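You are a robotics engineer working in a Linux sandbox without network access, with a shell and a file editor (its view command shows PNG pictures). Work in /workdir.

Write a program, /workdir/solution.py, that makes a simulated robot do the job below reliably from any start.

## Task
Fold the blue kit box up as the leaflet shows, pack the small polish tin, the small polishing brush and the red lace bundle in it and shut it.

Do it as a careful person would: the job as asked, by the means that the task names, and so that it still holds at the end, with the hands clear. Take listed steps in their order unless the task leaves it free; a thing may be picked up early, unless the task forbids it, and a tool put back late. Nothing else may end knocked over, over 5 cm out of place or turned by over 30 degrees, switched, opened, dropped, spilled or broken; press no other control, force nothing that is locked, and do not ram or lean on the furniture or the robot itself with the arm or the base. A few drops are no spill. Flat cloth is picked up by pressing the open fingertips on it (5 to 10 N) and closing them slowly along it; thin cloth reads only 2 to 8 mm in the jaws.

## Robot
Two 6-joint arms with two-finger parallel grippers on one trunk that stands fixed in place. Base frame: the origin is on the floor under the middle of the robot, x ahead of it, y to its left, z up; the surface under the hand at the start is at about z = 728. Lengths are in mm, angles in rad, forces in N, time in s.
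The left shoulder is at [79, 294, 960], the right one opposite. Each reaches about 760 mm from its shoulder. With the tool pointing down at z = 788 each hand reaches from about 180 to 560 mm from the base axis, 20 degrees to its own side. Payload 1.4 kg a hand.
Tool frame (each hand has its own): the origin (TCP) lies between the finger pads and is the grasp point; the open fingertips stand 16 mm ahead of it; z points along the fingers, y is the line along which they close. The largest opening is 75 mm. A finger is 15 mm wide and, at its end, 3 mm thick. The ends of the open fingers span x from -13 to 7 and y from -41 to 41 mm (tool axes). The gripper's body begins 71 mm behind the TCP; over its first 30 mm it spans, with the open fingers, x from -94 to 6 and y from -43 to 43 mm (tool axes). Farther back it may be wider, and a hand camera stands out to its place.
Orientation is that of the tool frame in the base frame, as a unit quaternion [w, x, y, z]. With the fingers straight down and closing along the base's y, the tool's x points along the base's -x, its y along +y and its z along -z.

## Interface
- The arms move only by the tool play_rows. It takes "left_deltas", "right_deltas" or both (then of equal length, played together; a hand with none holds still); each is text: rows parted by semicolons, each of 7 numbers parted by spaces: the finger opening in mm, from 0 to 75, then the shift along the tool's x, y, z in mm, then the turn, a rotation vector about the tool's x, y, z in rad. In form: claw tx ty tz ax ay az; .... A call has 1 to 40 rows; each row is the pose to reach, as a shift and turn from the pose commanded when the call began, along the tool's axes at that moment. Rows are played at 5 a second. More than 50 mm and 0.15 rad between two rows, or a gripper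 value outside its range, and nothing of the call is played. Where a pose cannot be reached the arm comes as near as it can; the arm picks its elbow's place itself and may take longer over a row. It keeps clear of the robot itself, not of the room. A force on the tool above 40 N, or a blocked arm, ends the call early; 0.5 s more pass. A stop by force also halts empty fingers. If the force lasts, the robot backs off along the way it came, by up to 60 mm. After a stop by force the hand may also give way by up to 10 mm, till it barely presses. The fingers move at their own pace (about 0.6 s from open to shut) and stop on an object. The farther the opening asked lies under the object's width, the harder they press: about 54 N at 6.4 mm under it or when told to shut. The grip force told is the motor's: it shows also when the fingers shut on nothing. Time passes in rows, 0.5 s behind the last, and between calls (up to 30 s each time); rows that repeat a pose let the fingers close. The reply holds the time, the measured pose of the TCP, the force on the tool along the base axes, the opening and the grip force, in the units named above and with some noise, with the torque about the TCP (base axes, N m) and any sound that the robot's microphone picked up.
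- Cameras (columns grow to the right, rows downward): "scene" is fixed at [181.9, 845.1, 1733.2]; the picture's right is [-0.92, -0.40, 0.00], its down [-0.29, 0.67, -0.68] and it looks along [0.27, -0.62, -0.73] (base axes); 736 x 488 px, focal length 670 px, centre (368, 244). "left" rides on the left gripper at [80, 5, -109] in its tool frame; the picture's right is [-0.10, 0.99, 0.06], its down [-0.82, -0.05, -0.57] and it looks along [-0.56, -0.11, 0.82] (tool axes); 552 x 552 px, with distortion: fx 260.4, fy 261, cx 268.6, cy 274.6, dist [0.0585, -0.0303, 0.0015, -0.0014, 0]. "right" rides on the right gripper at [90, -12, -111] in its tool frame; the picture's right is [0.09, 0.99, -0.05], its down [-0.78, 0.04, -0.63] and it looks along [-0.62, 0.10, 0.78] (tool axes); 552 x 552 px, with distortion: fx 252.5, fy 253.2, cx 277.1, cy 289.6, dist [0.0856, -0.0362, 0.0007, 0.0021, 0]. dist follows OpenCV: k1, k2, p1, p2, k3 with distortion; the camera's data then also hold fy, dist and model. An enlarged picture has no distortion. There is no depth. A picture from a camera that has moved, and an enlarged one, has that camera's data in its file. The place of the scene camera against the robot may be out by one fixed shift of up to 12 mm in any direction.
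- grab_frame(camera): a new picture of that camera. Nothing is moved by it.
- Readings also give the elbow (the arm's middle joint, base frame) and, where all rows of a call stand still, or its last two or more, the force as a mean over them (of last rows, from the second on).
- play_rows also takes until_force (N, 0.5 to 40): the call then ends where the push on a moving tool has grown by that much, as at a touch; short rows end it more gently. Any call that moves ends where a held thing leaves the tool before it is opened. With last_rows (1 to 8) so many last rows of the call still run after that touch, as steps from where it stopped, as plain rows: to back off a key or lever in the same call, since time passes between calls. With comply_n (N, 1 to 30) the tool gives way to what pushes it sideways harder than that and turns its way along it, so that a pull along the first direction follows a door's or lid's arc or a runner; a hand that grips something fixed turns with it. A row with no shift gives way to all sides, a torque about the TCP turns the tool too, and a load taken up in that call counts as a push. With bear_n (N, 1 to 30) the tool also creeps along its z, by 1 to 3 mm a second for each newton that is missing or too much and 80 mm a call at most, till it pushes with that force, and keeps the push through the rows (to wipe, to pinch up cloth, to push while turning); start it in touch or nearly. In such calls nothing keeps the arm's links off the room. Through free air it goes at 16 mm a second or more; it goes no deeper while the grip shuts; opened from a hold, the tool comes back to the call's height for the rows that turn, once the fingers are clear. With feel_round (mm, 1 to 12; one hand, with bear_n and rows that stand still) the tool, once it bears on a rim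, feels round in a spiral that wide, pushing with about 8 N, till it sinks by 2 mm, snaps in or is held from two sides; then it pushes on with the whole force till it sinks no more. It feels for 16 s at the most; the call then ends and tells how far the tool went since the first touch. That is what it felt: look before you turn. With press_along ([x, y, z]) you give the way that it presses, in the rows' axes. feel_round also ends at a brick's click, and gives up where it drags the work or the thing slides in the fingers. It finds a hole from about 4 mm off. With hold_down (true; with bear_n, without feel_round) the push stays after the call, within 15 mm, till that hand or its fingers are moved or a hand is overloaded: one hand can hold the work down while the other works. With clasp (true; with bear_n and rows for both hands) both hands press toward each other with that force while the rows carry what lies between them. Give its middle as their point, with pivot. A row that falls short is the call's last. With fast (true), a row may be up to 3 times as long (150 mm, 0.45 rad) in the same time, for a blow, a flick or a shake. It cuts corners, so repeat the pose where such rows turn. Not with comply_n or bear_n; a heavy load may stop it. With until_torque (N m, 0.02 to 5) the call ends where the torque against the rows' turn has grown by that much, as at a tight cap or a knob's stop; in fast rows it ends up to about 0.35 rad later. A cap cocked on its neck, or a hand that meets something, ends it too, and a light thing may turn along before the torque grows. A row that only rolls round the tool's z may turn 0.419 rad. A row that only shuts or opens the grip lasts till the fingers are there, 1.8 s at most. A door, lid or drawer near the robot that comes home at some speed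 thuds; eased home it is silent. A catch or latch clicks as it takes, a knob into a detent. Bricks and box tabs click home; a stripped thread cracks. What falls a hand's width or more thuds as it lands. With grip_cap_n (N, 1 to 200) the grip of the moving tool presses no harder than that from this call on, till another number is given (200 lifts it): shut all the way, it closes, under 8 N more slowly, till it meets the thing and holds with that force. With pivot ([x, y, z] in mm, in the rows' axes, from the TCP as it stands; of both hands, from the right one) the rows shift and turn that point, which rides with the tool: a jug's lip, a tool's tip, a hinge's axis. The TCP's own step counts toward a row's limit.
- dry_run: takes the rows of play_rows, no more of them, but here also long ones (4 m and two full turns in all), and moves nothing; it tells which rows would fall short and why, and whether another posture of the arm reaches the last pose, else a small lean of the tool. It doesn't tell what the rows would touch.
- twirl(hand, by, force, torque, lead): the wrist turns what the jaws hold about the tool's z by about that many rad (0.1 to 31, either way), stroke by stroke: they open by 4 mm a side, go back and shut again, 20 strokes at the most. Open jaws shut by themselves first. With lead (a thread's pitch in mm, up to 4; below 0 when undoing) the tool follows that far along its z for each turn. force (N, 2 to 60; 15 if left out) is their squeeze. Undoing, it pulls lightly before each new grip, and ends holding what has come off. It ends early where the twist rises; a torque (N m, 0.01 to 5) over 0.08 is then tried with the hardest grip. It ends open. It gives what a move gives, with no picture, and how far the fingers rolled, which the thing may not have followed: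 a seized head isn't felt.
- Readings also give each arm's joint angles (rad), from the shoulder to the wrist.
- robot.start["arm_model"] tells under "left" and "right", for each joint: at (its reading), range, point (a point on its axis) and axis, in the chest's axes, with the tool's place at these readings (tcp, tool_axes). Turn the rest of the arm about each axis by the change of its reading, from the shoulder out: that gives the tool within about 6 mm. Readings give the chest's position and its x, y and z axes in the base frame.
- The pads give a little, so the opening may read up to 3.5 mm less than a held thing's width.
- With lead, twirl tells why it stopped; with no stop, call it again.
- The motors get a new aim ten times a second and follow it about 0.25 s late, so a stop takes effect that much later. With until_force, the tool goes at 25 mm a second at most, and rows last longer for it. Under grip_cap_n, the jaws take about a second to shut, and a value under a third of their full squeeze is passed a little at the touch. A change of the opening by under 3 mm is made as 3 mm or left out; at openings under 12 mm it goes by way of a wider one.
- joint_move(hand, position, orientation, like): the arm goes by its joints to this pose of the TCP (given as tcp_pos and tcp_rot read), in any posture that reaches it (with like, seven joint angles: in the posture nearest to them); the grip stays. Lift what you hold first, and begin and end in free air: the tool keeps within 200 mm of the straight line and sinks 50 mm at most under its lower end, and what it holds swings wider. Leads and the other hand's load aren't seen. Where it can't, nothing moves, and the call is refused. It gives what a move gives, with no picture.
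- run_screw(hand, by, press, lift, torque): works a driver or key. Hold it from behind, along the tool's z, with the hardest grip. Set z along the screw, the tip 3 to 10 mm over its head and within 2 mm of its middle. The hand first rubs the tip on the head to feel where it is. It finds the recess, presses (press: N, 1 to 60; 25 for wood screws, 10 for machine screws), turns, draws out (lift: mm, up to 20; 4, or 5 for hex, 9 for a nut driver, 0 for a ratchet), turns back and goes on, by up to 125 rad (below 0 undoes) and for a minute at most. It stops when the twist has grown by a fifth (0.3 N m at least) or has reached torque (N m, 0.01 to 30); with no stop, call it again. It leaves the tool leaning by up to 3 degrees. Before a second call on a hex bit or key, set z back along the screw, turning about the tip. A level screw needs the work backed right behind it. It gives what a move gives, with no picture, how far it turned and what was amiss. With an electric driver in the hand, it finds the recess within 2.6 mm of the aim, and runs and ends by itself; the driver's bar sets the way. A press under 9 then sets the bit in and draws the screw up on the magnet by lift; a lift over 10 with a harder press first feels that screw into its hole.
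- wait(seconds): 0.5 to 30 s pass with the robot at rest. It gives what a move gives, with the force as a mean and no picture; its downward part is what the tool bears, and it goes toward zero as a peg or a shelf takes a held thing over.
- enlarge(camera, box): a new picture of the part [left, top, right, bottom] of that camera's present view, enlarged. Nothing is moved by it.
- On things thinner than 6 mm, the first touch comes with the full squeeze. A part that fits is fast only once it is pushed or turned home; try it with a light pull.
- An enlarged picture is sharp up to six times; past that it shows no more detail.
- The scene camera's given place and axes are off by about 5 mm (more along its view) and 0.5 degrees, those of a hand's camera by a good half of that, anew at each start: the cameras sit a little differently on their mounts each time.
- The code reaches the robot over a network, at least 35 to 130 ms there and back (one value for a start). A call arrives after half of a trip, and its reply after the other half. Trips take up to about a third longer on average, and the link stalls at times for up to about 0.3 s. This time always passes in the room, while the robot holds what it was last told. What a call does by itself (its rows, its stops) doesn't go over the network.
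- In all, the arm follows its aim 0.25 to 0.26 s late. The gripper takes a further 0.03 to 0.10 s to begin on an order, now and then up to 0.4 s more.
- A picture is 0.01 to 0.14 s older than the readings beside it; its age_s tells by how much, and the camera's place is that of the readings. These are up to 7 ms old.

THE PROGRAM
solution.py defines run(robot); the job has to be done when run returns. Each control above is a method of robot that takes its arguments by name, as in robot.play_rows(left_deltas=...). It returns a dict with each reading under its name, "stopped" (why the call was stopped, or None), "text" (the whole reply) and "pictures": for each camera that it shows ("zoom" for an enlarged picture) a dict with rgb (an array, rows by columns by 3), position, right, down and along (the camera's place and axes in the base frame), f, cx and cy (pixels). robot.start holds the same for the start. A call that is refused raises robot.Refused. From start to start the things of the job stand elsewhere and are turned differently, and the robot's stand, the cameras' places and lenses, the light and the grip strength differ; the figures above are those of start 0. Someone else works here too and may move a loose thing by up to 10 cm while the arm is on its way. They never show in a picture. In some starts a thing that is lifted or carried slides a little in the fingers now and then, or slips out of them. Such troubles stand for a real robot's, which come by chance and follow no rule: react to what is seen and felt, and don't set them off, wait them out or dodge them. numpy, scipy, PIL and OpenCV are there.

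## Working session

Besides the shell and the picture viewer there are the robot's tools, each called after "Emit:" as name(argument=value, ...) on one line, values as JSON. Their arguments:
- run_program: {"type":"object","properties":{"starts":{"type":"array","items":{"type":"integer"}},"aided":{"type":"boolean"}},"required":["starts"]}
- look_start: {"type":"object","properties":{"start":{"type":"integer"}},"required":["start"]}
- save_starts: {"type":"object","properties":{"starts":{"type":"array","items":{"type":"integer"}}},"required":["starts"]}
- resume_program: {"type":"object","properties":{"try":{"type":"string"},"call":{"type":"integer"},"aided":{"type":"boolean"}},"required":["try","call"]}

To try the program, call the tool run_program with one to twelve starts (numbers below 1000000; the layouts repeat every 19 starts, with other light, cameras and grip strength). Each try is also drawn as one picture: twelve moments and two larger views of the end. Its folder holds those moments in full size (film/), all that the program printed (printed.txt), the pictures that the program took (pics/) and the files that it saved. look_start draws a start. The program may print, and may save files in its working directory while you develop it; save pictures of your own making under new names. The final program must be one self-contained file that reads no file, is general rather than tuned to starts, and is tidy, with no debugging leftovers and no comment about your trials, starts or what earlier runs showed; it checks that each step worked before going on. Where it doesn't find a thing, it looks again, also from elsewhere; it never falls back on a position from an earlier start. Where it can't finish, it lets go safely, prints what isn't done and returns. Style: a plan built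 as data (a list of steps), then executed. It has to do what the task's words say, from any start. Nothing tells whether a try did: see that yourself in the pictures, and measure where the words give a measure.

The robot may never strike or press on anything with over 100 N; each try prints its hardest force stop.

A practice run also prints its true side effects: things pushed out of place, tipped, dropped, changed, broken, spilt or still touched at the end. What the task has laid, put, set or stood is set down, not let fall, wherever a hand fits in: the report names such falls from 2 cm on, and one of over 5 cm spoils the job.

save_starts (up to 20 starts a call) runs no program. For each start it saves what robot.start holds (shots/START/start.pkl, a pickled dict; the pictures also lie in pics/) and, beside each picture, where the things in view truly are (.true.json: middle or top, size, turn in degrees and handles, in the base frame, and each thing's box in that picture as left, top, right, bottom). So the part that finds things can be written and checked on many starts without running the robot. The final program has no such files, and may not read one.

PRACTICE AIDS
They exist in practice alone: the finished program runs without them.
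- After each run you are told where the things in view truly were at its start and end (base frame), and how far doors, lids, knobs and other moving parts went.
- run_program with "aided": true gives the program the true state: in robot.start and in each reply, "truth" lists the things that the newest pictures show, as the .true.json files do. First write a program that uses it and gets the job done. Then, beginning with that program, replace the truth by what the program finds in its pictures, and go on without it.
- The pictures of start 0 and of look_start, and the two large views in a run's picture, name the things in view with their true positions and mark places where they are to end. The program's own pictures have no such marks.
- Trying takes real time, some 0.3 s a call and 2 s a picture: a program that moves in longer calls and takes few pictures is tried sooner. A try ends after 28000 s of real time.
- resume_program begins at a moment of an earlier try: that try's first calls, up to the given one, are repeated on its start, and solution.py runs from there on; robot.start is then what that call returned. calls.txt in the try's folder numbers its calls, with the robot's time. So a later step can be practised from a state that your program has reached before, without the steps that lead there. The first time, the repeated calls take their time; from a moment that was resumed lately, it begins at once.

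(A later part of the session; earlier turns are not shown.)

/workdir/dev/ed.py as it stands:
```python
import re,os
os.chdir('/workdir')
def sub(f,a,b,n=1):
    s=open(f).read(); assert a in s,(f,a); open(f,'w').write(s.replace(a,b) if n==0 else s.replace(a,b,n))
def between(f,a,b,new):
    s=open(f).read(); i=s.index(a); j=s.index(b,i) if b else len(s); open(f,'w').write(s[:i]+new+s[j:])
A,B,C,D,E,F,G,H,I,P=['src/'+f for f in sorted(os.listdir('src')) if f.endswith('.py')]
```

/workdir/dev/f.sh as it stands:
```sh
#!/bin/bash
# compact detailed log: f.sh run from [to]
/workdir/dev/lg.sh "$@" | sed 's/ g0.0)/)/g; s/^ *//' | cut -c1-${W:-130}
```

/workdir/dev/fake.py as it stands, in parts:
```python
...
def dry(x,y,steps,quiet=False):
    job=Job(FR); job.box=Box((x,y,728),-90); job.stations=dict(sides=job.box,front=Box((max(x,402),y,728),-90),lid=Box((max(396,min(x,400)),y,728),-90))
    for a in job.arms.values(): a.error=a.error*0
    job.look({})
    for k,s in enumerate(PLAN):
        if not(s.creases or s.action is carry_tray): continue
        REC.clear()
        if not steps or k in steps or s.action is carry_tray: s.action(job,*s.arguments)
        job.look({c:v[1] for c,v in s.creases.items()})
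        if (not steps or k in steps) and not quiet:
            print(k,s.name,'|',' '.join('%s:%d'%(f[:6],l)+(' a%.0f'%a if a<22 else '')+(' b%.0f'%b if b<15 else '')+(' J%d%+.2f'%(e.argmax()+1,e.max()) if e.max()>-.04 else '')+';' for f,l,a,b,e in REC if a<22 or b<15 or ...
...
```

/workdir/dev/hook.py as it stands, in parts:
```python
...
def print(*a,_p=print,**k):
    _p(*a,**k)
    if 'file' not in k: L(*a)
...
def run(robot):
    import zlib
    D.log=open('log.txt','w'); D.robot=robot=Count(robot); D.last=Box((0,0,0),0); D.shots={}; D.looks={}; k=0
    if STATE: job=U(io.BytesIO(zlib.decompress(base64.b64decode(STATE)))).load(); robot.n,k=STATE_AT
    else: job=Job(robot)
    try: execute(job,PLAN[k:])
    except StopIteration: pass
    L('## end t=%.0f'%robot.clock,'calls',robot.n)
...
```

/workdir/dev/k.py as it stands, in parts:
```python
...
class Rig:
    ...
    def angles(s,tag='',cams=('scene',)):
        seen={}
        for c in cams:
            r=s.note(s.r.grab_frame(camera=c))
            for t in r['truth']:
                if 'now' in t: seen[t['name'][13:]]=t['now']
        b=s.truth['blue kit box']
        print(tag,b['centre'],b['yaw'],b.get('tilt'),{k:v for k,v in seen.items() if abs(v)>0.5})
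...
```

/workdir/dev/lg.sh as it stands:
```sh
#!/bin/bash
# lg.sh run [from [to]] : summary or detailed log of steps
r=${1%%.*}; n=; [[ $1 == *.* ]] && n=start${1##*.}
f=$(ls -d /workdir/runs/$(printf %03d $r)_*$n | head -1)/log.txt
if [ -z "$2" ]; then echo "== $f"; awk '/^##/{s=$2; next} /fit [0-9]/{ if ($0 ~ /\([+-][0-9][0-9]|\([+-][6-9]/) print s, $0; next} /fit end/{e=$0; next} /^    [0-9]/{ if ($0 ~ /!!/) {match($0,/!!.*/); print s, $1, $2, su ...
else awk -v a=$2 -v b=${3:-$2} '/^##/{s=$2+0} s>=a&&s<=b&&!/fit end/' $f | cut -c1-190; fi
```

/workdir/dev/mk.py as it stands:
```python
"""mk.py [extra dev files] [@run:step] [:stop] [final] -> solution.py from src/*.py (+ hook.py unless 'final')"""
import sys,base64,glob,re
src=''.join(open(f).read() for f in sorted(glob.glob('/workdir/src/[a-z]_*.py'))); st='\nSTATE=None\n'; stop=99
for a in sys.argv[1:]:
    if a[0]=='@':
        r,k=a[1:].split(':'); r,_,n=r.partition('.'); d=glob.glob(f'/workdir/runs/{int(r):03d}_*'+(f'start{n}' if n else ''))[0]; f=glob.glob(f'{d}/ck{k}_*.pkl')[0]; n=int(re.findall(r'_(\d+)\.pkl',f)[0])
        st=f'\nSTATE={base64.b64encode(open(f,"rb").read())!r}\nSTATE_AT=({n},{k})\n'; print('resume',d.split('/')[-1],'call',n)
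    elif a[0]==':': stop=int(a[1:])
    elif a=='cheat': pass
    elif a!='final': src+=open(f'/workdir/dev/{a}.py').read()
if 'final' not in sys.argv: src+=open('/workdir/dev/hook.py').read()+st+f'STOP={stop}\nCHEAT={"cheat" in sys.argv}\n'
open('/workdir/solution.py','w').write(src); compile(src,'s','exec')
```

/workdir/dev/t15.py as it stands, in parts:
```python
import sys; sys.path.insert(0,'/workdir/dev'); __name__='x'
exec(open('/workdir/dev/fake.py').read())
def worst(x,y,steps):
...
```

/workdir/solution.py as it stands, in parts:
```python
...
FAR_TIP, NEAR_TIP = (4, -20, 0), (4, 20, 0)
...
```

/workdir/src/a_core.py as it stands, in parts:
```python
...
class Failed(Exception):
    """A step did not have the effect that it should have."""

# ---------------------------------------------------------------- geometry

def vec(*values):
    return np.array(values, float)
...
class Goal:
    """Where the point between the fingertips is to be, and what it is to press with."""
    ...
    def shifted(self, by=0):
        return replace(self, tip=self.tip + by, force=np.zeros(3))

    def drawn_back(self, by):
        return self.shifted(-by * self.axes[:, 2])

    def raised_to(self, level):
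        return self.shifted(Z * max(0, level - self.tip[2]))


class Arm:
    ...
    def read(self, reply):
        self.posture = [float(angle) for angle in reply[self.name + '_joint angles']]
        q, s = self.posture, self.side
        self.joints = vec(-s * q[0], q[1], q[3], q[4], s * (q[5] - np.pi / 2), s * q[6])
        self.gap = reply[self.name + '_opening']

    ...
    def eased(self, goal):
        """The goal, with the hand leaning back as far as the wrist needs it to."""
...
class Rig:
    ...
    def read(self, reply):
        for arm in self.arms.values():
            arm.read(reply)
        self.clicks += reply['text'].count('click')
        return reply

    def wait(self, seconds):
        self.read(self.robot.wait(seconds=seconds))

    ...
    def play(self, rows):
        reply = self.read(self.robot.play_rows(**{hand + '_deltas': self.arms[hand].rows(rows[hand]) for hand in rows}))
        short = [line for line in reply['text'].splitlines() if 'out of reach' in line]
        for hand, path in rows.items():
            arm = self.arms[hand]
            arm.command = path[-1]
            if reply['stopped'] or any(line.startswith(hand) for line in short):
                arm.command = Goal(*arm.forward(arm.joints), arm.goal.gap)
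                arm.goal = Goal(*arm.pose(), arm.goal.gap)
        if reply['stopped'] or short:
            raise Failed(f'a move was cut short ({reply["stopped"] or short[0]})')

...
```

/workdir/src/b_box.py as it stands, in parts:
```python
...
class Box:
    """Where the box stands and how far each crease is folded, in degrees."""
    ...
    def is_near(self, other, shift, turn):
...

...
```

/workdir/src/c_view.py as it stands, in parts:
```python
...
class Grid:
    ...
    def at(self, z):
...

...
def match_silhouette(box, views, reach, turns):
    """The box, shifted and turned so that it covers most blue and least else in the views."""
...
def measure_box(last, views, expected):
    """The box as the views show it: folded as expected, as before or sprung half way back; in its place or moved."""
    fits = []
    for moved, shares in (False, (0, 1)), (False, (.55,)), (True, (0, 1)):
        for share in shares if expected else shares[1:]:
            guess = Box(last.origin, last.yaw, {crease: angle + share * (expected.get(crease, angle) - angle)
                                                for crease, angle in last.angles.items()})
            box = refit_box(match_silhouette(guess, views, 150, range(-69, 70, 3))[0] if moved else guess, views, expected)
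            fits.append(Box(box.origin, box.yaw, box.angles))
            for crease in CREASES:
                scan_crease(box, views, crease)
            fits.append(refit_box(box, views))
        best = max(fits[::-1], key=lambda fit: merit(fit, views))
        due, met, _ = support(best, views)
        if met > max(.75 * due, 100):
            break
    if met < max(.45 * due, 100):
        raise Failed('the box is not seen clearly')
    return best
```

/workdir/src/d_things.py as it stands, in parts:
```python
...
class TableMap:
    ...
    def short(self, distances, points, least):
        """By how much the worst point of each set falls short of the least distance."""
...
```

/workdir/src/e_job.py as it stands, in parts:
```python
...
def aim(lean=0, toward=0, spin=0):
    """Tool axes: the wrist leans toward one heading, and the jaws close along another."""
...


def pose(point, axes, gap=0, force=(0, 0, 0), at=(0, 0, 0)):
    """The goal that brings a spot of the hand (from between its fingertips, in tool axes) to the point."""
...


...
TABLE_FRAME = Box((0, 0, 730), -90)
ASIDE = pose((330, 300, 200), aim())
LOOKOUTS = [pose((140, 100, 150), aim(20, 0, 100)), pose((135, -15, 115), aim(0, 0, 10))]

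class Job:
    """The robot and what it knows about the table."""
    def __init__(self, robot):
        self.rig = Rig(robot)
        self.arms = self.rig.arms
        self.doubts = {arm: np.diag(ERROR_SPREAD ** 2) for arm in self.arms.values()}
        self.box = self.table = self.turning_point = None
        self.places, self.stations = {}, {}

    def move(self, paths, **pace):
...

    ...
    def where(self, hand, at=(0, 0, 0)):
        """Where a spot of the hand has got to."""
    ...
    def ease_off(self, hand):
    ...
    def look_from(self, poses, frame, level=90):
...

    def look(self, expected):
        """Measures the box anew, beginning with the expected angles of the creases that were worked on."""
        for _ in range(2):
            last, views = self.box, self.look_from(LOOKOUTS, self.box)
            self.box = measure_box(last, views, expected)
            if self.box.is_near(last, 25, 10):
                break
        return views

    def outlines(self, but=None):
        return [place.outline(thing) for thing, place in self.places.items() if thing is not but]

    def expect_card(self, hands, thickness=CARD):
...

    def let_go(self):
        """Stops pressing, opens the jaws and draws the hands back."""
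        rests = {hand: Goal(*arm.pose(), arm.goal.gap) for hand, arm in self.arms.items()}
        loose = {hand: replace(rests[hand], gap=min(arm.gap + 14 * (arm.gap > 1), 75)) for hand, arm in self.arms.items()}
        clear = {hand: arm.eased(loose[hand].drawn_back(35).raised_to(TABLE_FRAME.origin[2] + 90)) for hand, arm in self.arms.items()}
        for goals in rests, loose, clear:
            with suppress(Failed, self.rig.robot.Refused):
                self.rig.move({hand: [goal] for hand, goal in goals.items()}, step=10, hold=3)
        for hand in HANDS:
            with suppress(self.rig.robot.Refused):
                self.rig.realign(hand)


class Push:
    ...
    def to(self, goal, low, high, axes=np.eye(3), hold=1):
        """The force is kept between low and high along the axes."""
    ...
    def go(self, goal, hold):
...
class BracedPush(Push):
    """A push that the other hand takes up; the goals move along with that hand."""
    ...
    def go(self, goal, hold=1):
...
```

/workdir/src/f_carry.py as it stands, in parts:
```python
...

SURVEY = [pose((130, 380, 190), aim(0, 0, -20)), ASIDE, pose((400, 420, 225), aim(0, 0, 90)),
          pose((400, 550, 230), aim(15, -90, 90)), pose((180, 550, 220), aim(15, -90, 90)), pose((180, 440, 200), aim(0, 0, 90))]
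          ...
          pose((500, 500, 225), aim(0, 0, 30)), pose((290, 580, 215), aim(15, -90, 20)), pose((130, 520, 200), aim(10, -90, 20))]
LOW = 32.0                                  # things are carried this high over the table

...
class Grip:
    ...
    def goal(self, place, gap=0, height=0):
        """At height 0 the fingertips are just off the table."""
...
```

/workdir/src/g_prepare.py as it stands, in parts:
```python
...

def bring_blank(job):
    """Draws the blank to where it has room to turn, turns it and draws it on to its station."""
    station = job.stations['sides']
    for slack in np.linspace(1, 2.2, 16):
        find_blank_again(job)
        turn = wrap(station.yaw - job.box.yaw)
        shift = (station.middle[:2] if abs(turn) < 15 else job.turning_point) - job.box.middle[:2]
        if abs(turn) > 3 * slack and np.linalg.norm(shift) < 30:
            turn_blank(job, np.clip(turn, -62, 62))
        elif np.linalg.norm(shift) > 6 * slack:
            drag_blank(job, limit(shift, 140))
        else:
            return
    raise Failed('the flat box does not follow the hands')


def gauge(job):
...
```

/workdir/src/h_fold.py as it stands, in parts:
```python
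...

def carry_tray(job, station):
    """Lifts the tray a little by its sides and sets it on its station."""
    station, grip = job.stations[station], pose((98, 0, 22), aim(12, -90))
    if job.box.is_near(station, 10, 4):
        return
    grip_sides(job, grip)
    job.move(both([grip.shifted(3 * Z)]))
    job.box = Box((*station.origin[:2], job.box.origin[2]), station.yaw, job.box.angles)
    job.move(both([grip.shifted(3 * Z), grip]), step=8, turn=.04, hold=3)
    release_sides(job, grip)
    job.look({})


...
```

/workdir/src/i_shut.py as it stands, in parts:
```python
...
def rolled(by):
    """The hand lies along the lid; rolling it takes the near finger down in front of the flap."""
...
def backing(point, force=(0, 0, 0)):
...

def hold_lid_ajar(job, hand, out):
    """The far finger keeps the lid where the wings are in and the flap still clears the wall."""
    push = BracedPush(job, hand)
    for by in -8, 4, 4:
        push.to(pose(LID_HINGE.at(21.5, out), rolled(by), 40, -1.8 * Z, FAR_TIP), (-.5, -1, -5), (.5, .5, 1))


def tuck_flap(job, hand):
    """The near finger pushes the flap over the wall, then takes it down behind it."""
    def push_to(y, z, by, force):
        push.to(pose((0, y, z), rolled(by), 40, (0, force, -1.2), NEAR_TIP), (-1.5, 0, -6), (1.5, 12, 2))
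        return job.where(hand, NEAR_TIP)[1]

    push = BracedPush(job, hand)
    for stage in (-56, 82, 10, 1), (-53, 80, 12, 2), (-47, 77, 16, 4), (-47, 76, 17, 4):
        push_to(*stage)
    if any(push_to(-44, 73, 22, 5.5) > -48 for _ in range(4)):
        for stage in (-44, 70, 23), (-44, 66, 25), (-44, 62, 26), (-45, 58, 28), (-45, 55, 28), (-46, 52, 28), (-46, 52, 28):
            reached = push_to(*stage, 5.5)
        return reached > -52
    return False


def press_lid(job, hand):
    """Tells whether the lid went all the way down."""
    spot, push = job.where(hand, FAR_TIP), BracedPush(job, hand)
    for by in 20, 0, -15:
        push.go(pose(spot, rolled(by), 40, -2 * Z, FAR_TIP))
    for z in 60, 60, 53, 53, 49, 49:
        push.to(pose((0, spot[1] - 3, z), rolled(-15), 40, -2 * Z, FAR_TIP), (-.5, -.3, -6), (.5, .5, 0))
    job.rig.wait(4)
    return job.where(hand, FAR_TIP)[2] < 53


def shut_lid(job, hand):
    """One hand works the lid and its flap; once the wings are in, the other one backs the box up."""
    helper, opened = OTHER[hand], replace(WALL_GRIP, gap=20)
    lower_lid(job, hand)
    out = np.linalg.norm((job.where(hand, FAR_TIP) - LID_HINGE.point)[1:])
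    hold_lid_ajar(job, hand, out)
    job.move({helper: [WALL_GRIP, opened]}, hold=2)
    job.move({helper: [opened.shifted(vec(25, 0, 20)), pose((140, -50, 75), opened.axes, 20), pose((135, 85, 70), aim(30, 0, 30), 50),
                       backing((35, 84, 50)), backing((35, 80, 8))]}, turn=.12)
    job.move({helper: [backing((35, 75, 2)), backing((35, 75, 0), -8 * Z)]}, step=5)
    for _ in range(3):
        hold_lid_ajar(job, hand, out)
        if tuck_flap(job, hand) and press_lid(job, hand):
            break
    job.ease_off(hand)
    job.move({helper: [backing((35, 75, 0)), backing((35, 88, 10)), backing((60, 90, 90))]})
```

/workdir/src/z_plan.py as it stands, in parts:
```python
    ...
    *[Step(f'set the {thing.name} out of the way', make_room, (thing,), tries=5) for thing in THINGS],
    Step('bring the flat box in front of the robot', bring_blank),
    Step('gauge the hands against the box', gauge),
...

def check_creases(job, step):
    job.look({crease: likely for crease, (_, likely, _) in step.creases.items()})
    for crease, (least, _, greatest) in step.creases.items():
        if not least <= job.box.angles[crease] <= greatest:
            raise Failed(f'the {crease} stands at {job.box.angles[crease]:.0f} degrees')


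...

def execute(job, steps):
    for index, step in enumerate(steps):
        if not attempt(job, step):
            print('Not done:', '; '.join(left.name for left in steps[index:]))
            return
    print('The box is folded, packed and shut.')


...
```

```bash
cd /workdir
cat > /tmp/e2.py <<'EOF'
exec(open('/workdir/dev/ed.py').read())
sub(A,'''

# ---------------------------------------------------------------- geometry''','''

class Slipped(Failed):
    """A move ended because something has left the jaws."""


# ---------------------------------------------------------------- geometry''')
sub(A,"""            raise Failed(f'a move was cut short ({reply["stopped"] or short[0]})')""",
"""            why = reply['stopped'] or short[0]
            raise (Slipped if 'left the tool' in why else Failed)(f'a move was cut short ({why})')""")
between(I,"def tuck_flap(job, hand):","def shut_lid",'''def tuck_flap(job, hand):
    """The near finger pushes the flap over the wall, then takes it down; tells whether it got behind the wall."""
    def push_to(y, z, inward, downward):
        by = np.interp(z, (55, 66, 73, 82), (28, 25, 21, 10))
        push.to(pose((0, y, z), rolled(by), 40, (0, inward, -downward), NEAR_TIP), (-1.5, 0, -7), (.5, 12, 0))
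        return job.where(hand, NEAR_TIP)[1:]

    push = BracedPush(job, hand)
    for stage in (-56, 82, 1, 1), (-53, 80, 2, 1), (-47, 77, 4, 1.2), (-47, 76, 4, 1.2):
        y, z = push_to(*stage)
    for _ in range(5):
        if y < -48:
            y, z = push_to(-44, 74, 5.2, 1.2)
    for _ in range(14):
        if y > -53 and z > 53:
            y, z = push_to(-45, max(z - 6, 48), 5, 2.2)
    return y > -53 and z < 56


def press_lid(job, hand):
    """Tells whether the lid went all the way down."""
    spot, push = job.where(hand, FAR_TIP), BracedPush(job, hand)
    for by in 20, 0, -15:
        push.go(pose(spot, rolled(by), 44, -2 * Z, FAR_TIP))
    for z in 60, 60, 53, 53, 49, 49:
        push.to(pose((0, spot[1] - 3, z), rolled(-15), 44, -2 * Z, FAR_TIP), (-.5, -.3, -6), (.5, .5, 0))
    job.rig.wait(4)
    return job.where(hand, FAR_TIP)[2] < 53


''')
sub(I,"""        hold_lid_ajar(job, hand, out)
        if tuck_flap(job, hand) and press_lid(job, hand):
            break
""","""        with suppress(Slipped):
            hold_lid_ajar(job, hand, out)
            if tuck_flap(job, hand) and press_lid(job, hand):
                break
""")
sub(I,"""    job.ease_off(hand)
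    job.move({helper: [backing((35, 75, 0)),""","""    job.ease_off(hand)
    job.move({hand: [pose(LID_HINGE.at(angle, out + more, 0, -aside), rolled(-22), 44, at=FAR_TIP)
                     for angle, more, aside in ((25, 0, 0), (55, 0, 0), (80, 0, 0), (90, 20, 130))]}, step=14)
    job.move({helper: [backing((35, 75, 0)),""")
between(E,"    def look(self, expected):","    def outlines",'''    def look(self, expected):
        """Measures the box anew, beginning with the expected angles of the creases that were worked on."""
        for _ in range(3):
            last = self.box
            views = self.look_from(LOOKOUTS, Box(last.origin, np.clip(last.yaw, -110, -70)))
            box = measure_box(last, views, expected)
            self.box = box or match_silhouette(last, self.look_from(SURVEY[:2], TABLE_FRAME, 190), 220, range(0, 360, 6))[0]
            if box and box.is_near(last, 25, 10):
                return views
        raise Failed('the box is not seen clearly')

''')
sub(C,"""    if met < max(.45 * due, 100):
        raise Failed('the box is not seen clearly')
    return best
""","""    return best if met > max(.45 * due, 100) else None
""")
s=open(F).read(); i=s.index("SURVEY = ["); j=s.index("LOW = 32"); blk=s[i:j]; sub(F,blk,"")
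sub(E,"LOOKOUTS = [",blk+"LOOKOUTS = [")
sub(E,"self.box = self.table = self.turning_point = None","self.box = self.table = self.turning_point = self.station = None")
between(E,"    def let_go(self):","        for hand in HANDS:\n            with suppress(self.rig.robot.Refused)",'''    def let_go(self):
        """Stops pressing, opens the jaws and draws the hands back, up and out to their sides."""
        paths, middle = {}, (self.box or TABLE_FRAME).origin
        for hand, arm in self.arms.items():
            rest = Goal(*arm.pose(), arm.goal.gap)
            loose = replace(rest, gap=min(arm.gap + 14 * (arm.gap > 1), 75))
            clear = arm.eased(loose.drawn_back(35).raised_to(middle[2] + 90))
            paths[hand] = rest, loose, clear, clear.shifted(arm.side * Y * max(170 - arm.side * (clear.tip - middle)[1], 0))
        for k in range(4):
            with suppress(Failed, self.rig.robot.Refused):
                self.rig.move({hand: [path[k]] for hand, path in paths.items()}, step=10, hold=3)
''')
sub(H,"""def carry_tray(job, station):
    \"\"\"Lifts the tray a little by its sides and sets it on its station.\"\"\"
    station, grip = job.stations[station], pose((98, 0, 22), aim(12, -90))
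""","""def carry_tray(job, name):
    \"\"\"Lifts the tray a little by its sides and sets it on a station.\"\"\"
    job.station, station, grip = name, job.stations[name], pose((98, 0, 22), aim(12, -90))
""")
sub(G,"""def bring_blank(job):
    \"\"\"Draws the blank to where it has room to turn, turns it and draws it on to its station.\"\"\"
    station = job.stations['sides']
""","""def bring_blank(job, name):
    \"\"\"Draws the blank to where it has room to turn, turns it and draws it on to a station.\"\"\"
    station = job.stations[name]
""")
sub(G,"""        else:
            return
    raise Failed('the flat box does not""","""        else:
            job.station = name
            return
    raise Failed('the flat box does not""")
sub(P,"bring_blank),","bring_blank, ('sides',)),")
between(P,"def check_creases(job, step):","def execute",'''def perform(job, step):
    """Does the step, after putting the box back on its station if it has strayed."""
    if job.station and step.action is not carry_tray and not job.box.is_near(job.stations[job.station], 25, 8):
        upright = all(job.box.angles[hand + ' side'] > 65 for hand in HANDS)
        (carry_tray if upright else bring_blank)(job, job.station)
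    step.action(job, *step.arguments)


def measure(job, step):
    job.look({crease: likely for crease, (_, likely, _) in step.creases.items()})


def check_creases(job, step):
    for crease, (least, _, greatest) in step.creases.items():
        if not least <= job.box.angles[crease] <= greatest:
            raise Failed(f'the {crease} stands at {job.box.angles[crease]:.0f} degrees')


def succeeds(job, step, action):
    try:
        action(job, step)
        return True
    except (Failed, job.rig.robot.Refused) as trouble:
        print(f'{step.name}: {trouble}')
        job.let_go()
        return False


def attempt(job, step):
    """Folding steps are judged by the angles that they leave; the other steps check themselves."""
    for _ in range(step.tries):
        done = succeeds(job, step, perform)
        if step.creases or job.station and not done:
            if not any(succeeds(job, step, measure) for _ in range(2)):
                return False
        if (done or step.creases and step.by_sight) and succeeds(job, step, check_creases):
            return True
    return False


''')
sub('dev/hook.py',"    else: job=Job(robot)\n","    else: job=Job(robot)\n    if not hasattr(job,'station'): job.station=None if k<5 else 'sides' if k<12 else 'front' if k<17 else 'lid'\n")
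EOF
python3 /tmp/e2.py && (cd dev; python3 fake.py 390 10 24) && python3 dev/mk.py @63.4:24
```

```text
24 shut the lid | shut_l:95 a13;
resume 063_start4 call 469
```

```bash
cd /workdir && cat > /tmp/e3.py <<'EOF'
exec(open('/workdir/dev/ed.py').read())
between(I,"    job.ease_off(hand)\n    job.move({hand: [pose(LID_HINGE","    job.move({helper: [backing((35, 75, 0)),","""    else:
        raise Failed('the flap does not go in')
    job.ease_off(hand)
""")
sub('dev/fake.py',"if not steps or k in steps or s.action is carry_tray: s.action(job,*s.arguments)","if not steps or k in steps or s.action is carry_tray:\n            try: s.action(job,*s.arguments)\n            except Failed as e: print('  failed',e)")
EOF
python3 /tmp/e3.py && (cd dev; python3 fake.py 390 10 24) && python3 dev/mk.py @63.4:24
```

```text
24 shut the lid | 
resume 063_start4 call 469
```

Emit:
resume_program(try="063_start4", call=469, aided=true)

```text
start 4: the program ran to its end; ended at 1143 s after 50 calls; force stops 0; side effects: none; picture: runs/066_start4/film.png
truly, at the start (base frame, mm): blue kit box middle [452.0, -37.0, 729.0], turned -163.0 degrees; small polish tin middle [384.0, 229.0, 737.0], turned -152.0 degrees; blue kit box inside top [453.0, -39.0, 731.0], turned -163.0 degrees; small polishing brush middle [500.0, 252.0, 739.0], turned 15.0 degrees; red lace bundle middle [278.0, -240.0, 737.0], turned 34.0 degrees; blue kit box inner wall middle [412.0, 98.0, 729.0], turned to 0.0 degrees (shut 90.0, open 0.0); blue kit box wall top middle [419.0, 73.0, 729.0], turned to -0.0 degrees (shut 90.0, open 0.0); blue kit box front wall middle [427.0, 48.0, 729.0], turned to -0.0 degrees (shut 90.0, open 0.0); blue kit box right side middle [338.0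, -71.0, 729.0], turned to 0.0 degrees (shut 90.0, open 0.0); blue kit box right front ear middle [312.0, 17.0, 729.0], turned to -0.0 degrees (shut 90.0, open 0.0); blue kit box left front ear middle [540.0, 85.0, 729.0], turned to -0.0 degrees (shut 90.0, open 0.0); blue kit box right back ear middle [364.0, -156.0, 729.0], turned to 0.0 degrees (shut 90.0, open 0.0); blue kit box right lid wing middle [398.0, -237.0, 729.0], turned to 0.0 degrees (shut 90.0, open 0.0); blue kit box back wall middle [478.0, -123.0, 729.0], turned to -0.0 degrees (shut 90.0, open 0.0); blue kit box left side middle [567.0, -3.0, 729.0], turned to 0.0 degrees (shut 90.0, open 0.0); shaped foam pad middle [382.0, -323.0, 733.0], turned -44.0 degrees
truly, at the end (base frame, mm): blue kit box middle [398.0, 10.0, 729.0], turned -88.0 degrees; blue kit box inside top [400.0, 10.0, 731.0], turned -88.0 degrees; blue kit box right side middle [402.0, -86.0, 752.0], turned to 89.9 degrees (shut 90.0, open 0.0); blue kit box right lid wing middle [406.0, -79.0, 755.0], turned to 99.3 degrees (shut 90.0, open 0.0); blue kit box left side middle [395.0, 107.0, 752.0], turned to 89.6 degrees (shut 90.0, open 0.0); blue kit box left lid wing middle [400.0, 100.0, 755.0], turned to 99.9 degrees (shut 90.0, open 0.0); blue kit box left front ear middle [333.0, 76.0, 752.0], turned to 89.6 degrees (shut 90.0, open 0.0); blue kit box lid middle [405.0, 11.0, 772.0], turned to 95.0 degrees (shut 90.0, open 0.0); blue kit box wall top middle [335.0, 8.0, 775.0], turned to 86.7 degrees (shut 90.0, open 0.0); blue kit box inner wall middle [339.0, 8.0, 753.0], turned to 92.3 degrees (shut 90.0, open 0.0); blue kit box lid flap middle [343.0, 9.0, 751.0], turned to 84.6 degrees (shut 90.0, open 0.0);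 blue kit box front wall middle [332.0, 8.0, 752.0], turned to 89.3 degrees (shut 90.0, open 0.0); blue kit box back wall middle [466.0, 13.0, 752.0], turned to 87.4 degrees (shut 90.0, open 0.0); shaped foam pad middle [382.0, -323.0, 733.0], turned -44.0 degrees; box leaflet middle [797.0, 109.0, 861.0], turned -92.0 degrees
truly, parts that move: blue kit box inner wall turns from 90 (shut) to 0 (open) degrees: 0 at the start, 0 to 93.4 on the way, 92.3 at the end; blue kit box wall top turns from 90 (shut) to 0 (open) degrees: -0 at the start, -0 to 87.3 on the way, 86.7 at the end; blue kit box front wall turns from 90 (shut) to 0 (open) degrees: -0 at the start, -0 to 89.5 on the way, 89.3 at the end; blue kit box right side turns from 90 (shut) to 0 (open) degrees: 0 at the start, 0 to 89.9 on the way, 89.9 at the end; blue kit box right front ear turns from 90 (shut) to 0 (open) degrees: -0 at the start, -0 to 89.6 on the way, 89.6 at the end; blue kit box left front ear turns from 90 (shut) to 0 (open) degrees: -0 at the start, -0 to 89.6 on the way, 89.6 at the end; blue kit box right back ear turns from 90 (shut) to 0 (open) degrees: 0 at the start, 0 to 90.1 on the way, 89.4 at the end; blue kit box right lid wing turns from 90 (shut) to 0 (open) degrees: 0 at the start, 0 to 99.3 on the way, 99.3 at the end
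The box is folded, packed and shut.
```

```bash
cd /workdir && W=160 dev/f.sh 66 24 | sed -n '24,70p' | sed 's/ l([^)]*)//'
```

```text
492 hold_lid_  r(-3,-40,86 lag -1,-1,5 F 0,0,-2 g40.0) bw=90 f=63
493 hold_lid_  r(1,-46,84 lag -3,4,3 F 0,0,-1 g40.0)
494 hold_lid_  r(1,-45,84 lag -3,4,3 F 0,0,-1 g40.0)
495 push_to  r(-1,-40,88 lag -3,3,1 F 0,1,-1 g40.0) bw=88 f=66 box397,12,-90.6
496 push_to  r(0,-38,85 lag -3,4,3 F -1,3,-2 g40.0) f=78
497 push_to  r(2,-34,80 lag -5,4,6 F -2,5,-2 g40.4) l=75 f=87
498 push_to  r(1,-33,80 lag -5,1,5 F -2,5,-2 g40.4) f=95
499 push_to  r(1,-30,79 lag -6,0,5 F -2,6,-1 g40.4) f=106
500 push_to  r(3,-32,68 lag -7,-2,7 F -2,6,-2 g40.4) l=81 f=102 box399,11,-88.3
501 push_to  r(2,-33,57 lag -7,-1,6 F -2,5,-1 g40.4) l=86 f=105
502 press_lid  r(1,-34,57 lag 0,0,2 F 0,0,-2 g44.0) f=97
503 press_lid  r(0,-31,64 lag -1,1,3 F 0,0,-2 g44.4) f=91
504 press_lid  r(-3,-27,68 lag -1,-1,3 F 0,0,-2 g44.4)
505 press_lid  r(-3,-32,65 lag -2,1,3 F 0,0,-2 g44.4) l=90 f=89
506 press_lid  r(-3,-31,66 lag -2,1,2 F 0,0,-2 g44.4)
507 press_lid  r(-5,-32,60 lag -1,1,1 F 0,0,-2 g44.0) l=93 f=86
508 press_lid  r(-5,-31,60 lag 0,0,1 F 0,0,-2 g44.4)
509 press_lid  r(-6,-30,58 lag 1,-1,-1 F 0,0,-2 g44.0)
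510 press_lid  r(-6,-30,58 lag 1,-1,0 F 0,0,-2 g44.4)
512 ease_off  r(-6,-27,74 lag 1,-4,-2 g44.4) l=95 f=85
513 shut_lid 
514 travel  r(140,100,151 lag 0,0,-1)
517 travel  r(134,-14,115 lag 1,-1,0)
fit 519 [398.  10. 728.] -88.3 err [-7.  -3.  -0.2] -0.9 fw=89 wt=87 iw=92(+4) bw=87 l=95 f=85(+3) rs=90(+3) rfe=90 rbe=89(+3) rw=99(+4) ls=90 lfe=90(-4) lbe=90
The box is folded, packed and shut.
```

```bash
cd /workdir && cat > /tmp/e3.py <<'EOF'
exec(open('/workdir/dev/ed.py').read())
sub(I,"(-53, 80, 2, 1), (-47, 77, 4, 1.2), (-47, 76, 4, 1.2)","(-53, 81, 2, .8), (-47, 78, 4, .6), (-47, 77, 4, .6)")
sub(I,"push_to(-44, 74, 5.2, 1.2)","push_to(-44, 75, 5.2, .6)")
sub(I,"48), 5, 2.2)","48), 5, 1.6)")
sub(I,"60, 60, 53, 53, 49, 49","60, 54, 54, 50, 50, 50")
sub(I,"FAR_TIP)[2] < 53","FAR_TIP)[2] < 54")
EOF
python3 /tmp/e3.py && python3 dev/mk.py @63.18:15
```

```text
resume 063_start18 call 370
```

Emit:
resume_program(try="063_start18", call=370, aided=true)

```text
start 18: the program ran to its end; ended at 1421 s after 253 calls; force stops 1, the hardest at 62 N; side effects: small polishing brush was let fall 2 cm into its place; picture: runs/067_start18/film.png
truly, at the start (base frame, mm): blue kit box middle [406.0, 29.0, 732.0], turned 74.0 degrees; small polish tin middle [579.0, 231.0, 740.0], turned 83.0 degrees; blue kit box inside top [404.0, 30.0, 734.0], turned 74.0 degrees; small polishing brush middle [677.0, 299.0, 742.0], turned 105.0 degrees; red lace bundle middle [459.0, -193.0, 740.0], turned -171.0 degrees; blue kit box left back ear middle [288.0, -60.0, 732.0], turned to 0.0 degrees (shut 90.0, open 0.0); blue kit box right back ear middle [354.0, 168.0, 732.0], turned to 0.0 degrees (shut 90.0, open 0.0); blue kit box left side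 middle [373.0, -85.0, 732.0], turned to 0.0 degrees (shut 90.0, open 0.0); blue kit box right lid wing middle [267.0, 183.0, 732.0], turned to 0.0 degrees (shut 90.0, open 0.0); blue kit box right side middle [439.0, 144.0, 732.0], turned to -0.0 degrees (shut 90.0, open 0.0); blue kit box left lid wing middle [207.0, -26.0, 732.0], turned to 0.0 degrees (shut 90.0, open 0.0); blue kit box back wall middle [320.0, 54.0, 732.0], turned to 0.0 degrees (shut 90.0, open 0.0); blue kit box left front ear middle [461.0, -111.0, 732.0], turned to 0.0 degrees (shut 90.0, open 0.0); blue kit box lid middle [239.0, 77.0, 732.0], turned to -0.0 degrees (shut 90.0, open 0.0); blue kit box front wall middle [492.0, 4.0, 732.0], turned to 0.0 degrees (shut 90.0, open 0.0); blue kit box lid flap middle [163.0, 100.0, 732.0], turned to -0.0 degrees (shut 90.0, open 0.0)
truly, at the end (base frame, mm): blue kit box middle [399.0, 0.0, 732.0], turned -91.0 degrees; blue kit box inside top [401.0, 0.0, 734.0], turned -91.0 degrees; small polishing brush middle [418.0, 124.0, 742.0], turned -2.0 degrees; blue kit box left side middle [400.0, 96.0, 755.0], turned to 89.5 degrees (shut 90.0, open 0.0); blue kit box left lid wing middle [405.0, 89.0, 759.0], turned to 99.6 degrees (shut 90.0, open 0.0); blue kit box right lid wing middle [403.0, -90.0, 759.0], turned to 99.5 degrees (shut 90.0, open 0.0); blue kit box right side middle [398.0, -97.0, 755.0], turned to 89.8 degrees (shut 90.0, open 0.0); blue kit box left front ear middle [337.0, 68.0, 755.0], turned to 89.6 degrees (shut 90.0, open 0.0); blue kit box right front ear middle [335.0, -68.0, 755.0], turned to 89.6 degrees (shut 90.0, open 0.0); blue kit box lid middle [406.0, -1.0, 775.0], turned to 94.3 degrees (shut 90.0, open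 0.0); blue kit box wall top middle [336.0, 0.0, 777.0], turned to 88.6 degrees (shut 90.0, open 0.0); blue kit box lid flap middle [344.0, 0.0, 755.0], turned to 85.3 degrees (shut 90.0, open 0.0); blue kit box front wall middle [332.0, 0.0, 755.0], turned to 89.3 degrees (shut 90.0, open 0.0); blue kit box back wall middle [467.0, -1.0, 755.0], turned to 87.4 degrees (shut 90.0, open 0.0); shaped foam pad middle [434.0, -298.0, 736.0], turned 3.0 degrees; small white sole middle [435.0, -421.0, 736.0], turned -5.0 degrees
truly, parts that move: blue kit box left back ear turns from 90 (shut) to 0 (open) degrees: 0 at the start, -27.9 to 156.2 on the way, 89.4 at the end; blue kit box right back ear turns from 90 (shut) to 0 (open) degrees: 0 at the start, -18.3 to 155.5 on the way, 89.4 at the end; blue kit box left side turns from 90 (shut) to 0 (open) degrees: 0 at the start, 0 to 146.5 on the way, 89.5 at the end; blue kit box right lid wing turns from 90 (shut) to 0 (open) degrees: 0 at the start, -0.1 to 172 on the way, 99.5 at the end; blue kit box right side turns from 90 (shut) to 0 (open) degrees: -0 at the start, -0 to 142.6 on the way, 89.8 at the end; blue kit box left lid wing turns from 90 (shut) to 0 (open) degrees: 0 at the start, -0.1 to 172 on the way, 99.6 at the end; blue kit box back wall turns from 90 (shut) to 0 (open) degrees: 0 at the start, -0.3 to 90.6 on the way, 87.4 at the end; blue kit box left front ear turns from 90 (shut) to 0 (open) degrees: 0 at the start, -27.9 to 154.2 on the way, 89.6 at the end
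pack the polishing brush: a move was cut short (stopped in row 2 (left hand): the force on the tool passed its limit at 62 N (the readings are from after the stop); the commanded pose is now the measured one)
The box is folded, packed and shut.
```

```bash
cd /workdir && W=160 dev/f.sh 67 15 | head -50; dev/lg.sh 67 | tail -30
```

```text
## 15 roll the front wall over and lock it t=0 cpu 1
371 travel  l(44,3,15 lag -1,2,5) r(32,-170,16 lag -4,5,4) fw=22 bw=17 rs=85 rfe=87 rbe=88 ls=88 lfe=87 lbe=89 box417,3,-87.1
372 hold_down  l(47,-3,-7 lag -4,8,10 F 0,0,-30)
373 roll_fron  r(28,-160,23 lag 0,4,-1 F 0,1,3) fw=24
374 roll_fron  r(27,-145,45 lag 1,0,-4 F 0,2,2) fw=36 wt=4 iw=3
375 roll_fron  r(28,-130,60 lag 0,0,-1 F 0,2,-1) fw=46 wt=7 iw=6
376 roll_fron  r(27,-115,76 lag 1,-9,-4 F 0,3,1 g29.8) fw=64 wt=9 iw=8
377 roll_fron  r(26,-93,82 lag 2,-8,-2 F 0,2,0 g29.8) fw=78
378 roll_fron  r(27,-74,82 lag 1,-3,-1 F 0,3,0 g29.6) fw=91 rfe=90 lfe=90
379 roll_fron  r(27,-64,77 lag 1,-3,4 F 0,6,-3 g32.1) l(48,-5,-7 lag -5,10,10 F 0,-3,-30) wt=23 iw=12 rfe=98 lfe=101
380 roll_fron  r(27,-59,72 lag 1,-4,5 F 0,5,-5 g40.7) l(48,-4,-7 lag -5,9,10 F 0,-3,-30) wt=40 lfe=103
381 roll_fron  r(28,-57,64 lag 0,-3,6 F 0,3,-6 g46.6) l(48,-4,-7 lag -5,9,10 F 0,-2,-30) wt=55 rfe=100
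382 roll_fron  r(27,-58,57 lag 1,0,5 F 0,2,-7 g51.4) l(48,-3,-7 lag -5,8,10 F 0,-1,-30) wt=66
383 roll_fron  r(27,-59,48 lag 1,2,5 F 0,0,-7 g54.4) l(48,-3,-7 lag -5,8,10 F 0,0,-30) wt=83 rs=89 lfe=98
384 roll_fron  r(28,-62,37 lag 0,5,7 F 0,-2,-7 g54.6) l(48,-3,-7 lag -5,8,10 F 0,0,-30) wt=98 iw=15 rs=91 rfe=94 ls=91 lfe=94
385 roll_fron  r(27,-66,32 lag 1,8,3 F 0,-4,-6 g51.7) l(48,-3,-7 lag -5,8,10 F 0,0,-30) iw=28
386 roll_fron  r(28,-71,25 lag 0,11,2 F 0,-5,-5 g47.9) l(48,-3,-7 lag -5,8,10 F 0,0,-30) iw=48 rfe=92
387 roll_fron  r(27,-71,21 lag 1,8,0 F 0,-6,-4 g42.2) l(48,-3,-7 lag -5,8,10 F 0,0,-30) iw=56 lfe=91
388 roll_fron  r(26,-68,20 lag 2,2,-3 F 0,-7,-2 g35.7) l(48,-3,-7 lag -5,8,10 F 0,0,-30) rfe=90
389 roll_fron  r(26,-59,20 lag 2,-4,-4 g19.3) wt=95 iw=64
390 roll_fron  r(28,-63,21 lag 0,0,-5 g19.1) wt=92 iw=68
391 ease_off  l(39,2,18 lag 1,0,0) fw=89 wt=78 iw=90 rs=88 ls=89 lfe=90 box425,5,-87.7
392 lock_fron  r(25,-57,25 lag 3,-6,-9 g13.7) wt=76 iw=94
393 lock_fron  r(26,-54,23 lag 2,-9,-7 g12.6) wt=74 iw=98 box434,9,-87.7
394 travel  l(62,-67,47 lag -2,6,1)
395 lock_fron  l(67,-75,36 lag -7,14,12 F 0,0,-30) wt=71 iw=103
396 ease_off  l(58,-59,66 lag 2,-2,-3) iw=108
397 lock_fron  r(27,-56,21 lag 1,-7,-5 g9.7)
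398 lock_fron  r(26,-61,21 lag 2,-2,-5 g9.7) box437,11,-87.1
399 travel  l(59,-64,52 lag 1,3,-4)
400 lock_fron  l(64,-71,41 lag -4,10,7 F 0,0,-32)
401 ease_off  l(58,-61,66 lag 2,0,-3)
402 lock_fron  r(26,-61,21 lag 2,-2,-5 g9.0) iw=110
403 lock_fron  r(28,-62,21 lag 0,-1,-5 g9.0)
404 travel  l(59,-65,52 lag 1,4,-4)
>> heard: click, click
405 lock_fron  l(64,-72,39 lag -4,11,9 F 0,0,-34) wt=82 iw=98
406 lock_fron  r(27,-61,20 lag 1,-2,-4 g40.1) wt=90 iw=89
407 ease_off  l(58,-60,66 lag 2,-1,-3)
408 lock_fron  r(25,-59,74 lag 3,-4,-4 g40.1)
409 travel  l(139,99,150 lag 1,1,0) r(140,99,151 lag 0,1,-1)
412 travel  l(134,-16,114 lag 1,1,1) r(135,-14,115 lag 0,-1,0)
fit 414 [437.  12. 731.] -86.6 err [-7.5  4.9  0.3] 0.7 fw=89 wt=90(-6) iw=89(+6) bw=17 rs=89 rfe=90 rbe=88 ls=89 lfe=90 lbe=89
== /workdir/runs/067_start18/log.txt
15   >> heard: click, click
15   fit 414 [437.  12. 731.] -86.6 err [-7.5  4.9  0.3] 0.7 fw=89 wt=90(-6) iw=89(+6) bw=17 rs=89 rfe=90 rbe=88 ls=89 lfe=90 lbe=89
16   fit 427 [394.   5. 731.] -90.6 err [-7.3  4.   0.3] 0.8 fw=89 wt=90(-6) iw=89(+6) bw=17 rs=90 rfe=90 rbe=88 ls=90 lfe=90 lbe=89
17   fit 441 [390.   6. 731.] -90.6 err [-7.7  4.2  0.3] 0.7 fw=89 wt=90(-6) iw=89(+6) bw=18 rs=90 rfe=90 rbe=88 rw=54 ls=90 lfe=90 lbe=89 lw=54
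18   fit 461 [394.   4. 731.] -91.1 err [-7.4  4.7  0.3] 0.7 fw=89 wt=90(-6) iw=89(+6) bw=17 rs=90 rfe=90 rbe=88 rw=100(+11) ls=90 lfe=90 lbe=89 lw=54
19   fit 482 [398.   6. 731.] -90.6 err [-7.4  4.4  0.2] 0.8 fw=89 wt=90(-5) iw=89(+7) bw=17 rs=90 rfe=90 rbe=88 rw=100(+11) ls=90 lfe=90 lbe=89 lw=100
20   fit 499 [399.   6. 731.] -90.6 err [-7.5  3.9  0.2] 1.0 fw=89 wt=90(-4) iw=89(+8) bw=40 l=4 f=63 rs=90 rfe=90 rbe=89 rw=100(+11) ls=90 lfe=90 lbe=90 lw=100(-3)
21   find polish tin 1 (array([560., 264.]), -4) ([566.0, 262.0, 740.0], 83.0) [-6.  2.]
21   fit 515 [399.   6. 731.] -90.6 err [-7.5  4.1  0.2] 1.0 fw=89 wt=90(-4) iw=89(+8) bw=40 l=4 f=63 rs=90 rfe=90 rbe=89 rw=100(+11) ls=90 lfe=90 lbe=90 lw=100(-3)
21   find polish tin 4 (array([393.5,  11.1]), -8) ([401.0, 5.0, 743.0], 86.0) [-7.5  6.1]
22   find polishing brush 1 (array([670., 294.]), 104) ([677.0, 299.0, 742.0], 105.0) [-7. -5.]
22   >> stopped in row 2 (left hand): the force on the tool passed its limit at 62 N (the readings are from after the stop); the commanded pose is now the measured one
22 pack the polishing brush: a move was cut short (stopped in row 2 (left hand): the force on the tool passed its limit at 62 N (the readings are from after the stop); the commanded pose is now the me
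22   fit 543 [403. -56. 731.] -90.0 err [-6.4  4.3  0. ] 1.3 fw=89 wt=90(-4) iw=89(+8) bw=39 l=4 f=63 rs=90 rfe=90 rbe=89 rw=100(+12) ls=92 lfe=90 lbe=90 lw=100(-3)
22   fit 556 [397.   1. 731.] -90.6 err [-7.4  4.5  0. ] 1.0 fw=89 wt=90(-4) iw=89(+8) bw=39 l=4 f=63 rs=90 rfe=90 rbe=89 rw=100(+12) ls=90 lfe=90 lbe=90 lw=100(-3)
23   find lace bundle 1 (array([ 557., -330.]), 38) ([558.0, -338.0, 740.0], -143.0) [-1.  8.]
23   fit 572 [397.   1. 731.] -90.6 err [-7.3  4.  -0. ] 0.9 fw=89 wt=90(-4) iw=89(+8) bw=39 l=4 f=63 rs=90 rfe=90 rbe=89 rw=100(+12) ls=90 lfe=90 lbe=90 lw=100(-4)
23   find lace bundle 4 (array([384.7, -54. ]), 2) ([391.0, -58.0, 743.0], -180.0) [-6.3  4. ]
24   fit 623 [399.   0. 731.] -91.0 err [-7.1  3.8  0. ] 1.2 fw=89 wt=89 iw=90(+7) bw=87 l=94 f=85(+3) rs=90 rfe=90 rbe=89 rw=100(+13) ls=90 lfe=90 lbe=89 lw=100(-4)
24 The box is folded, packed and shut.
  fit end [399.   0. 731.] -91.0 err [-7.1  3.8  0. ] 1.2 fw=89 wt=89 iw=90(+7) bw=87 l=94 f=85(+3) rs=90 rfe=90 rbe=89 rw=100(+13) ls=90 lfe=90 lbe=89 lw=100(-4)
```

```bash
cd /workdir && W=160 dev/f.sh 67 21 23 | grep -v fit | head -60; W=130 dev/f.sh 67 24 | sed -n '24,50p' | sed 's/ l([^)]*)//'
```

```text
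## 21 pack the polish tin t=1163 cpu 24
500 travel  l(256,165,72 lag -2,-1,-3 g75.0) r(341,-94,201 lag -1,-1,-2)
find polish tin 1 (array([560., 264.]), -4) ([566.0, 262.0, 740.0], 83.0) [-6.  2.]
502 move_thin  l(256,169,3 lag -1,0,0 g75.0)
503 feel_tabl  l(256,169,1 lag -1,0,-8 F 0,0,-2 g75.0)
504 move_thin  l(255,171,7 lag -1,-1,-3 g50.0)
505 travel  l(177,-12,34 lag 0,1,1 g50.0)
506 travel  l(2,-2,15 lag -1,5,3 g50.0)
507 set_down  l(1,0,9 lag 1,3,-3 g50.0)
508 set_down  l(3,-1,5 lag -1,4,1 g59.8)
509 set_down  l(-1,3,65 lag 2,0,1 g59.8)
510 travel  l(140,102,152 lag 0,-2,-2) r(140,100,150 lag 0,0,0)
513 travel  l(135,-15,115 lag 0,0,0) r(134,-15,114 lag 1,0,1)
find polish tin 4 (array([393.5,  11.1]), -8) ([401.0, 5.0, 743.0], 86.0) [-7.5  6.1]
## 22 pack the polishing brush t=1201 cpu 26
516 travel  l(292,273,71 lag 2,3,4 g75.0) r(340,-94,200 lag -1,1,-1)
find polishing brush 1 (array([670., 294.]), 104) ([677.0, 299.0, 742.0], 105.0) [-7. -5.]
518 move_thin  l(281,281,11 lag 0,2,-2 g58.0)
519 feel_tabl  l(281,281,10 lag 0,2,-11 F 0,0,-2 g58.0)
520 move_thin  l(279,284,16 lag 1,-1,-3 g30.9)
521 travel  l(174,-14,33 lag 1,2,2 g30.9)
522 travel  l(53,-2,48 lag 2,4,-30 g30.7) ls=92 box403,-50,-89.4
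523 set_down  l(52,-2,47 lag 3,4,-41 g30.4)
>> stopped in row 2 (left hand): the force on the tool passed its limit at 62 N (the readings are from after the stop); the commanded pose is now the measured o
524 set_down  l(56,-6,5 lag 0,0,0 g40.5) box403,-53,-90.0
pack the polishing brush: a move was cut short (stopped in row 2 (left hand): the force on the tool passed its limit at 62 N (the readings are from after the st
526 let_go  l(56,-7,4 lag 0,1,1 g40.5) r(339,-96,198 lag 1,1,2)
527 let_go  l(58,-7,5 lag -2,1,1 g54.4) r(339,-96,198 lag 1,1,2) bw=39 box403,-56,-90.0
528 let_go  l(56,-3,89 lag 0,-1,1 g54.6) r(338,-96,232 lag 2,1,3)
529 let_go  l(170,-4,90 lag 0,0,0 g54.6) r(338,-96,232 lag 2,1,3)
532 travel  l(140,100,149 lag 0,0,1) r(141,100,149 lag -1,0,1)
535 travel  l(136,-13,115 lag -1,-2,0) r(135,-15,117 lag 0,0,-2)
538 travel  l(139,100,150 lag 1,0,0) r(141,99,148 lag -1,1,2)
541 travel  l(136,-14,114 lag -1,-1,1) r(135,-15,116 lag 0,0,-1)
544 travel  l(100,-2,60 lag -2,2,4 g35.9) r(99,-4,58 lag -1,4,6 g35.9)
545 grip_side  l(99,-3,25 lag -1,3,-3 g35.9) r(98,-3,21 lag 0,3,1 g35.9)
546 grip_side  l(98,-1,25 lag 0,1,-3 g2.1) r(96,-2,20 lag 2,2,2 g2.1) ls=90 box405,-56,-89.4
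547 carry_tra  l(97,0,26 lag 1,0,-1 g2.1) r(98,-2,22 lag 0,2,3 g2.1)
548 carry_tra  l(94,0,25 lag 4,0,-3 g2.1) r(100,-3,21 lag -2,3,1 g2.1) box397,1,-90.6
549 release_s  l(90,1,25 lag 8,-1,-3 g30.0) r(100,-3,21 lag -2,3,1 g30.0)
550 release_s  l(92,1,66 lag 6,-1,-2 g30.0) r(96,3,66 lag 2,-3,-2 g30.0)
551 travel  l(141,101,149 lag -1,-1,1) r(141,99,149 lag -1,1,1)
554 travel  l(133,-14,116 lag 2,-1,-1) r(135,-16,113 lag 0,1,2)
## 23 pack the lace bundle t=1291 cpu 38
557 travel  r(338,158,72 lag -2,3,-2 g75.0) l(324,-88,202 lag 1,1,-3)
find lace bundle 1 (array([ 557., -330.]), 38) ([558.0, -338.0, 740.0], -143.0) [-1.  8.]
559 move_thin  r(338,163,3 lag 0,0,0 g54.8)
560 feel_tabl  r(338,162,1 lag 0,1,-8 F 0,0,-2 g54.8)
561 move_thin  r(338,161,4 lag 0,2,0 g26.2)
562 travel  r(174,-13,36 lag 1,1,-1 g26.2)
563 travel  r(58,-7,12 lag -3,9,6 g26.2)
564 set_down  r(59,-8,5 lag -4,10,1 g26.2)
565 set_down  r(60,-7,6 lag -5,9,0 g36.1)
566 set_down  r(54,1,65 lag 1,1,1 g36.1)
567 travel  l(141,100,149 lag -1,0,1) r(140,99,147 lag 0,1,3)
570 travel  l(134,-16,114 lag 1,1,1) r(135,-14,116 lag 0,-1,-1)
find lace bundle 4 (array([384.7, -54. ]), 2) ([391.0, -58.0, 743.0], -180.0) [-6.3  4. ]
595 hold_lid_  r(-1,-37,84 lag -3,-1,6 F 0,0,-2 g39.9) bw=90 l=71 f=63
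596 hold_lid_  r(1,-43,85 lag -3,4,1 F 0,0,-1 g39.9) l=70 rbe=90
597 hold_lid_  r(1,-43,85 lag -3,4,1 F -1,0,-2 g39.9)
598 push_to  r(-1,-39,88 lag -3,2,0 F 0,1,-1 g40.1) bw=88 f=66 box399,0,-92.3
599 push_to  r(0,-38,81 lag -3,4,7 F -1,3,-2 g40.1) l=73 f=75
600 push_to  r(1,-31,82 lag -4,0,5 F -1,4,0 g40.3) f=94
601 push_to  r(1,-30,88 lag -4,-3,-2 F -1,4,0 g40.3) l=69 f=97
602 push_to  r(1,-30,84 lag -4,-2,0 F -1,5,-2 g40.3) l=72 f=101
603 push_to  r(0,-32,74 lag -4,-1,5 F -1,5,-2 g40.3) l=77
604 push_to  r(0,-34,66 lag -4,0,3 F -1,5,-1 g40.3) l=81
605 push_to  r(-1,-34,58 lag -4,0,3 F -1,5,-1 g40.3) l=85 f=104
606 press_lid  r(0,-35,59 lag -1,1,1 F 0,0,-2 g44.3) bw=86 f=91 box399,0,-90.6
607 press_lid  r(-5,-31,64 lag 0,0,3 F 0,0,-2 g44.3)
608 press_lid  r(-8,-27,69 lag 0,-2,3 F 0,0,-2 g44.3)
609 press_lid  r(-5,-33,63 lag -2,1,5 F 0,0,-2 g44.3) l=91 f=88
610 press_lid  r(-4,-35,58 lag -3,3,4 F 0,0,-1 g44.3) l=94 f=86
611 press_lid  r(-5,-34,58 lag -2,3,4 F 0,0,-1 g44.3)
612 press_lid  r(-6,-33,58 lag -1,1,1 F 0,0,0 g44.3)
613 press_lid  r(-6,-33,58 lag -1,1,1 F 0,0,-1 g44.3)
614 press_lid  r(-6,-33,58 lag 0,1,0 F 0,0,-1 g44.3)
616 ease_off  r(-7,-30,76 lag 1,-2,-3 g44.3)
617 shut_lid 
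618 travel  r(139,100,149 lag 1,0,1)
621 travel  r(134,-14,117 lag 1,-1,-2)
fit 623 [399.   0. 731.] -91.0 err [-7.1  3.8  0. ] 1.2 fw=89 wt=89 iw=90(+7) bw=87 l=94 f=85(+3) rs=90 rfe=90 rbe=89 rw=100(+13) 
The box is folded, packed and shut.
```

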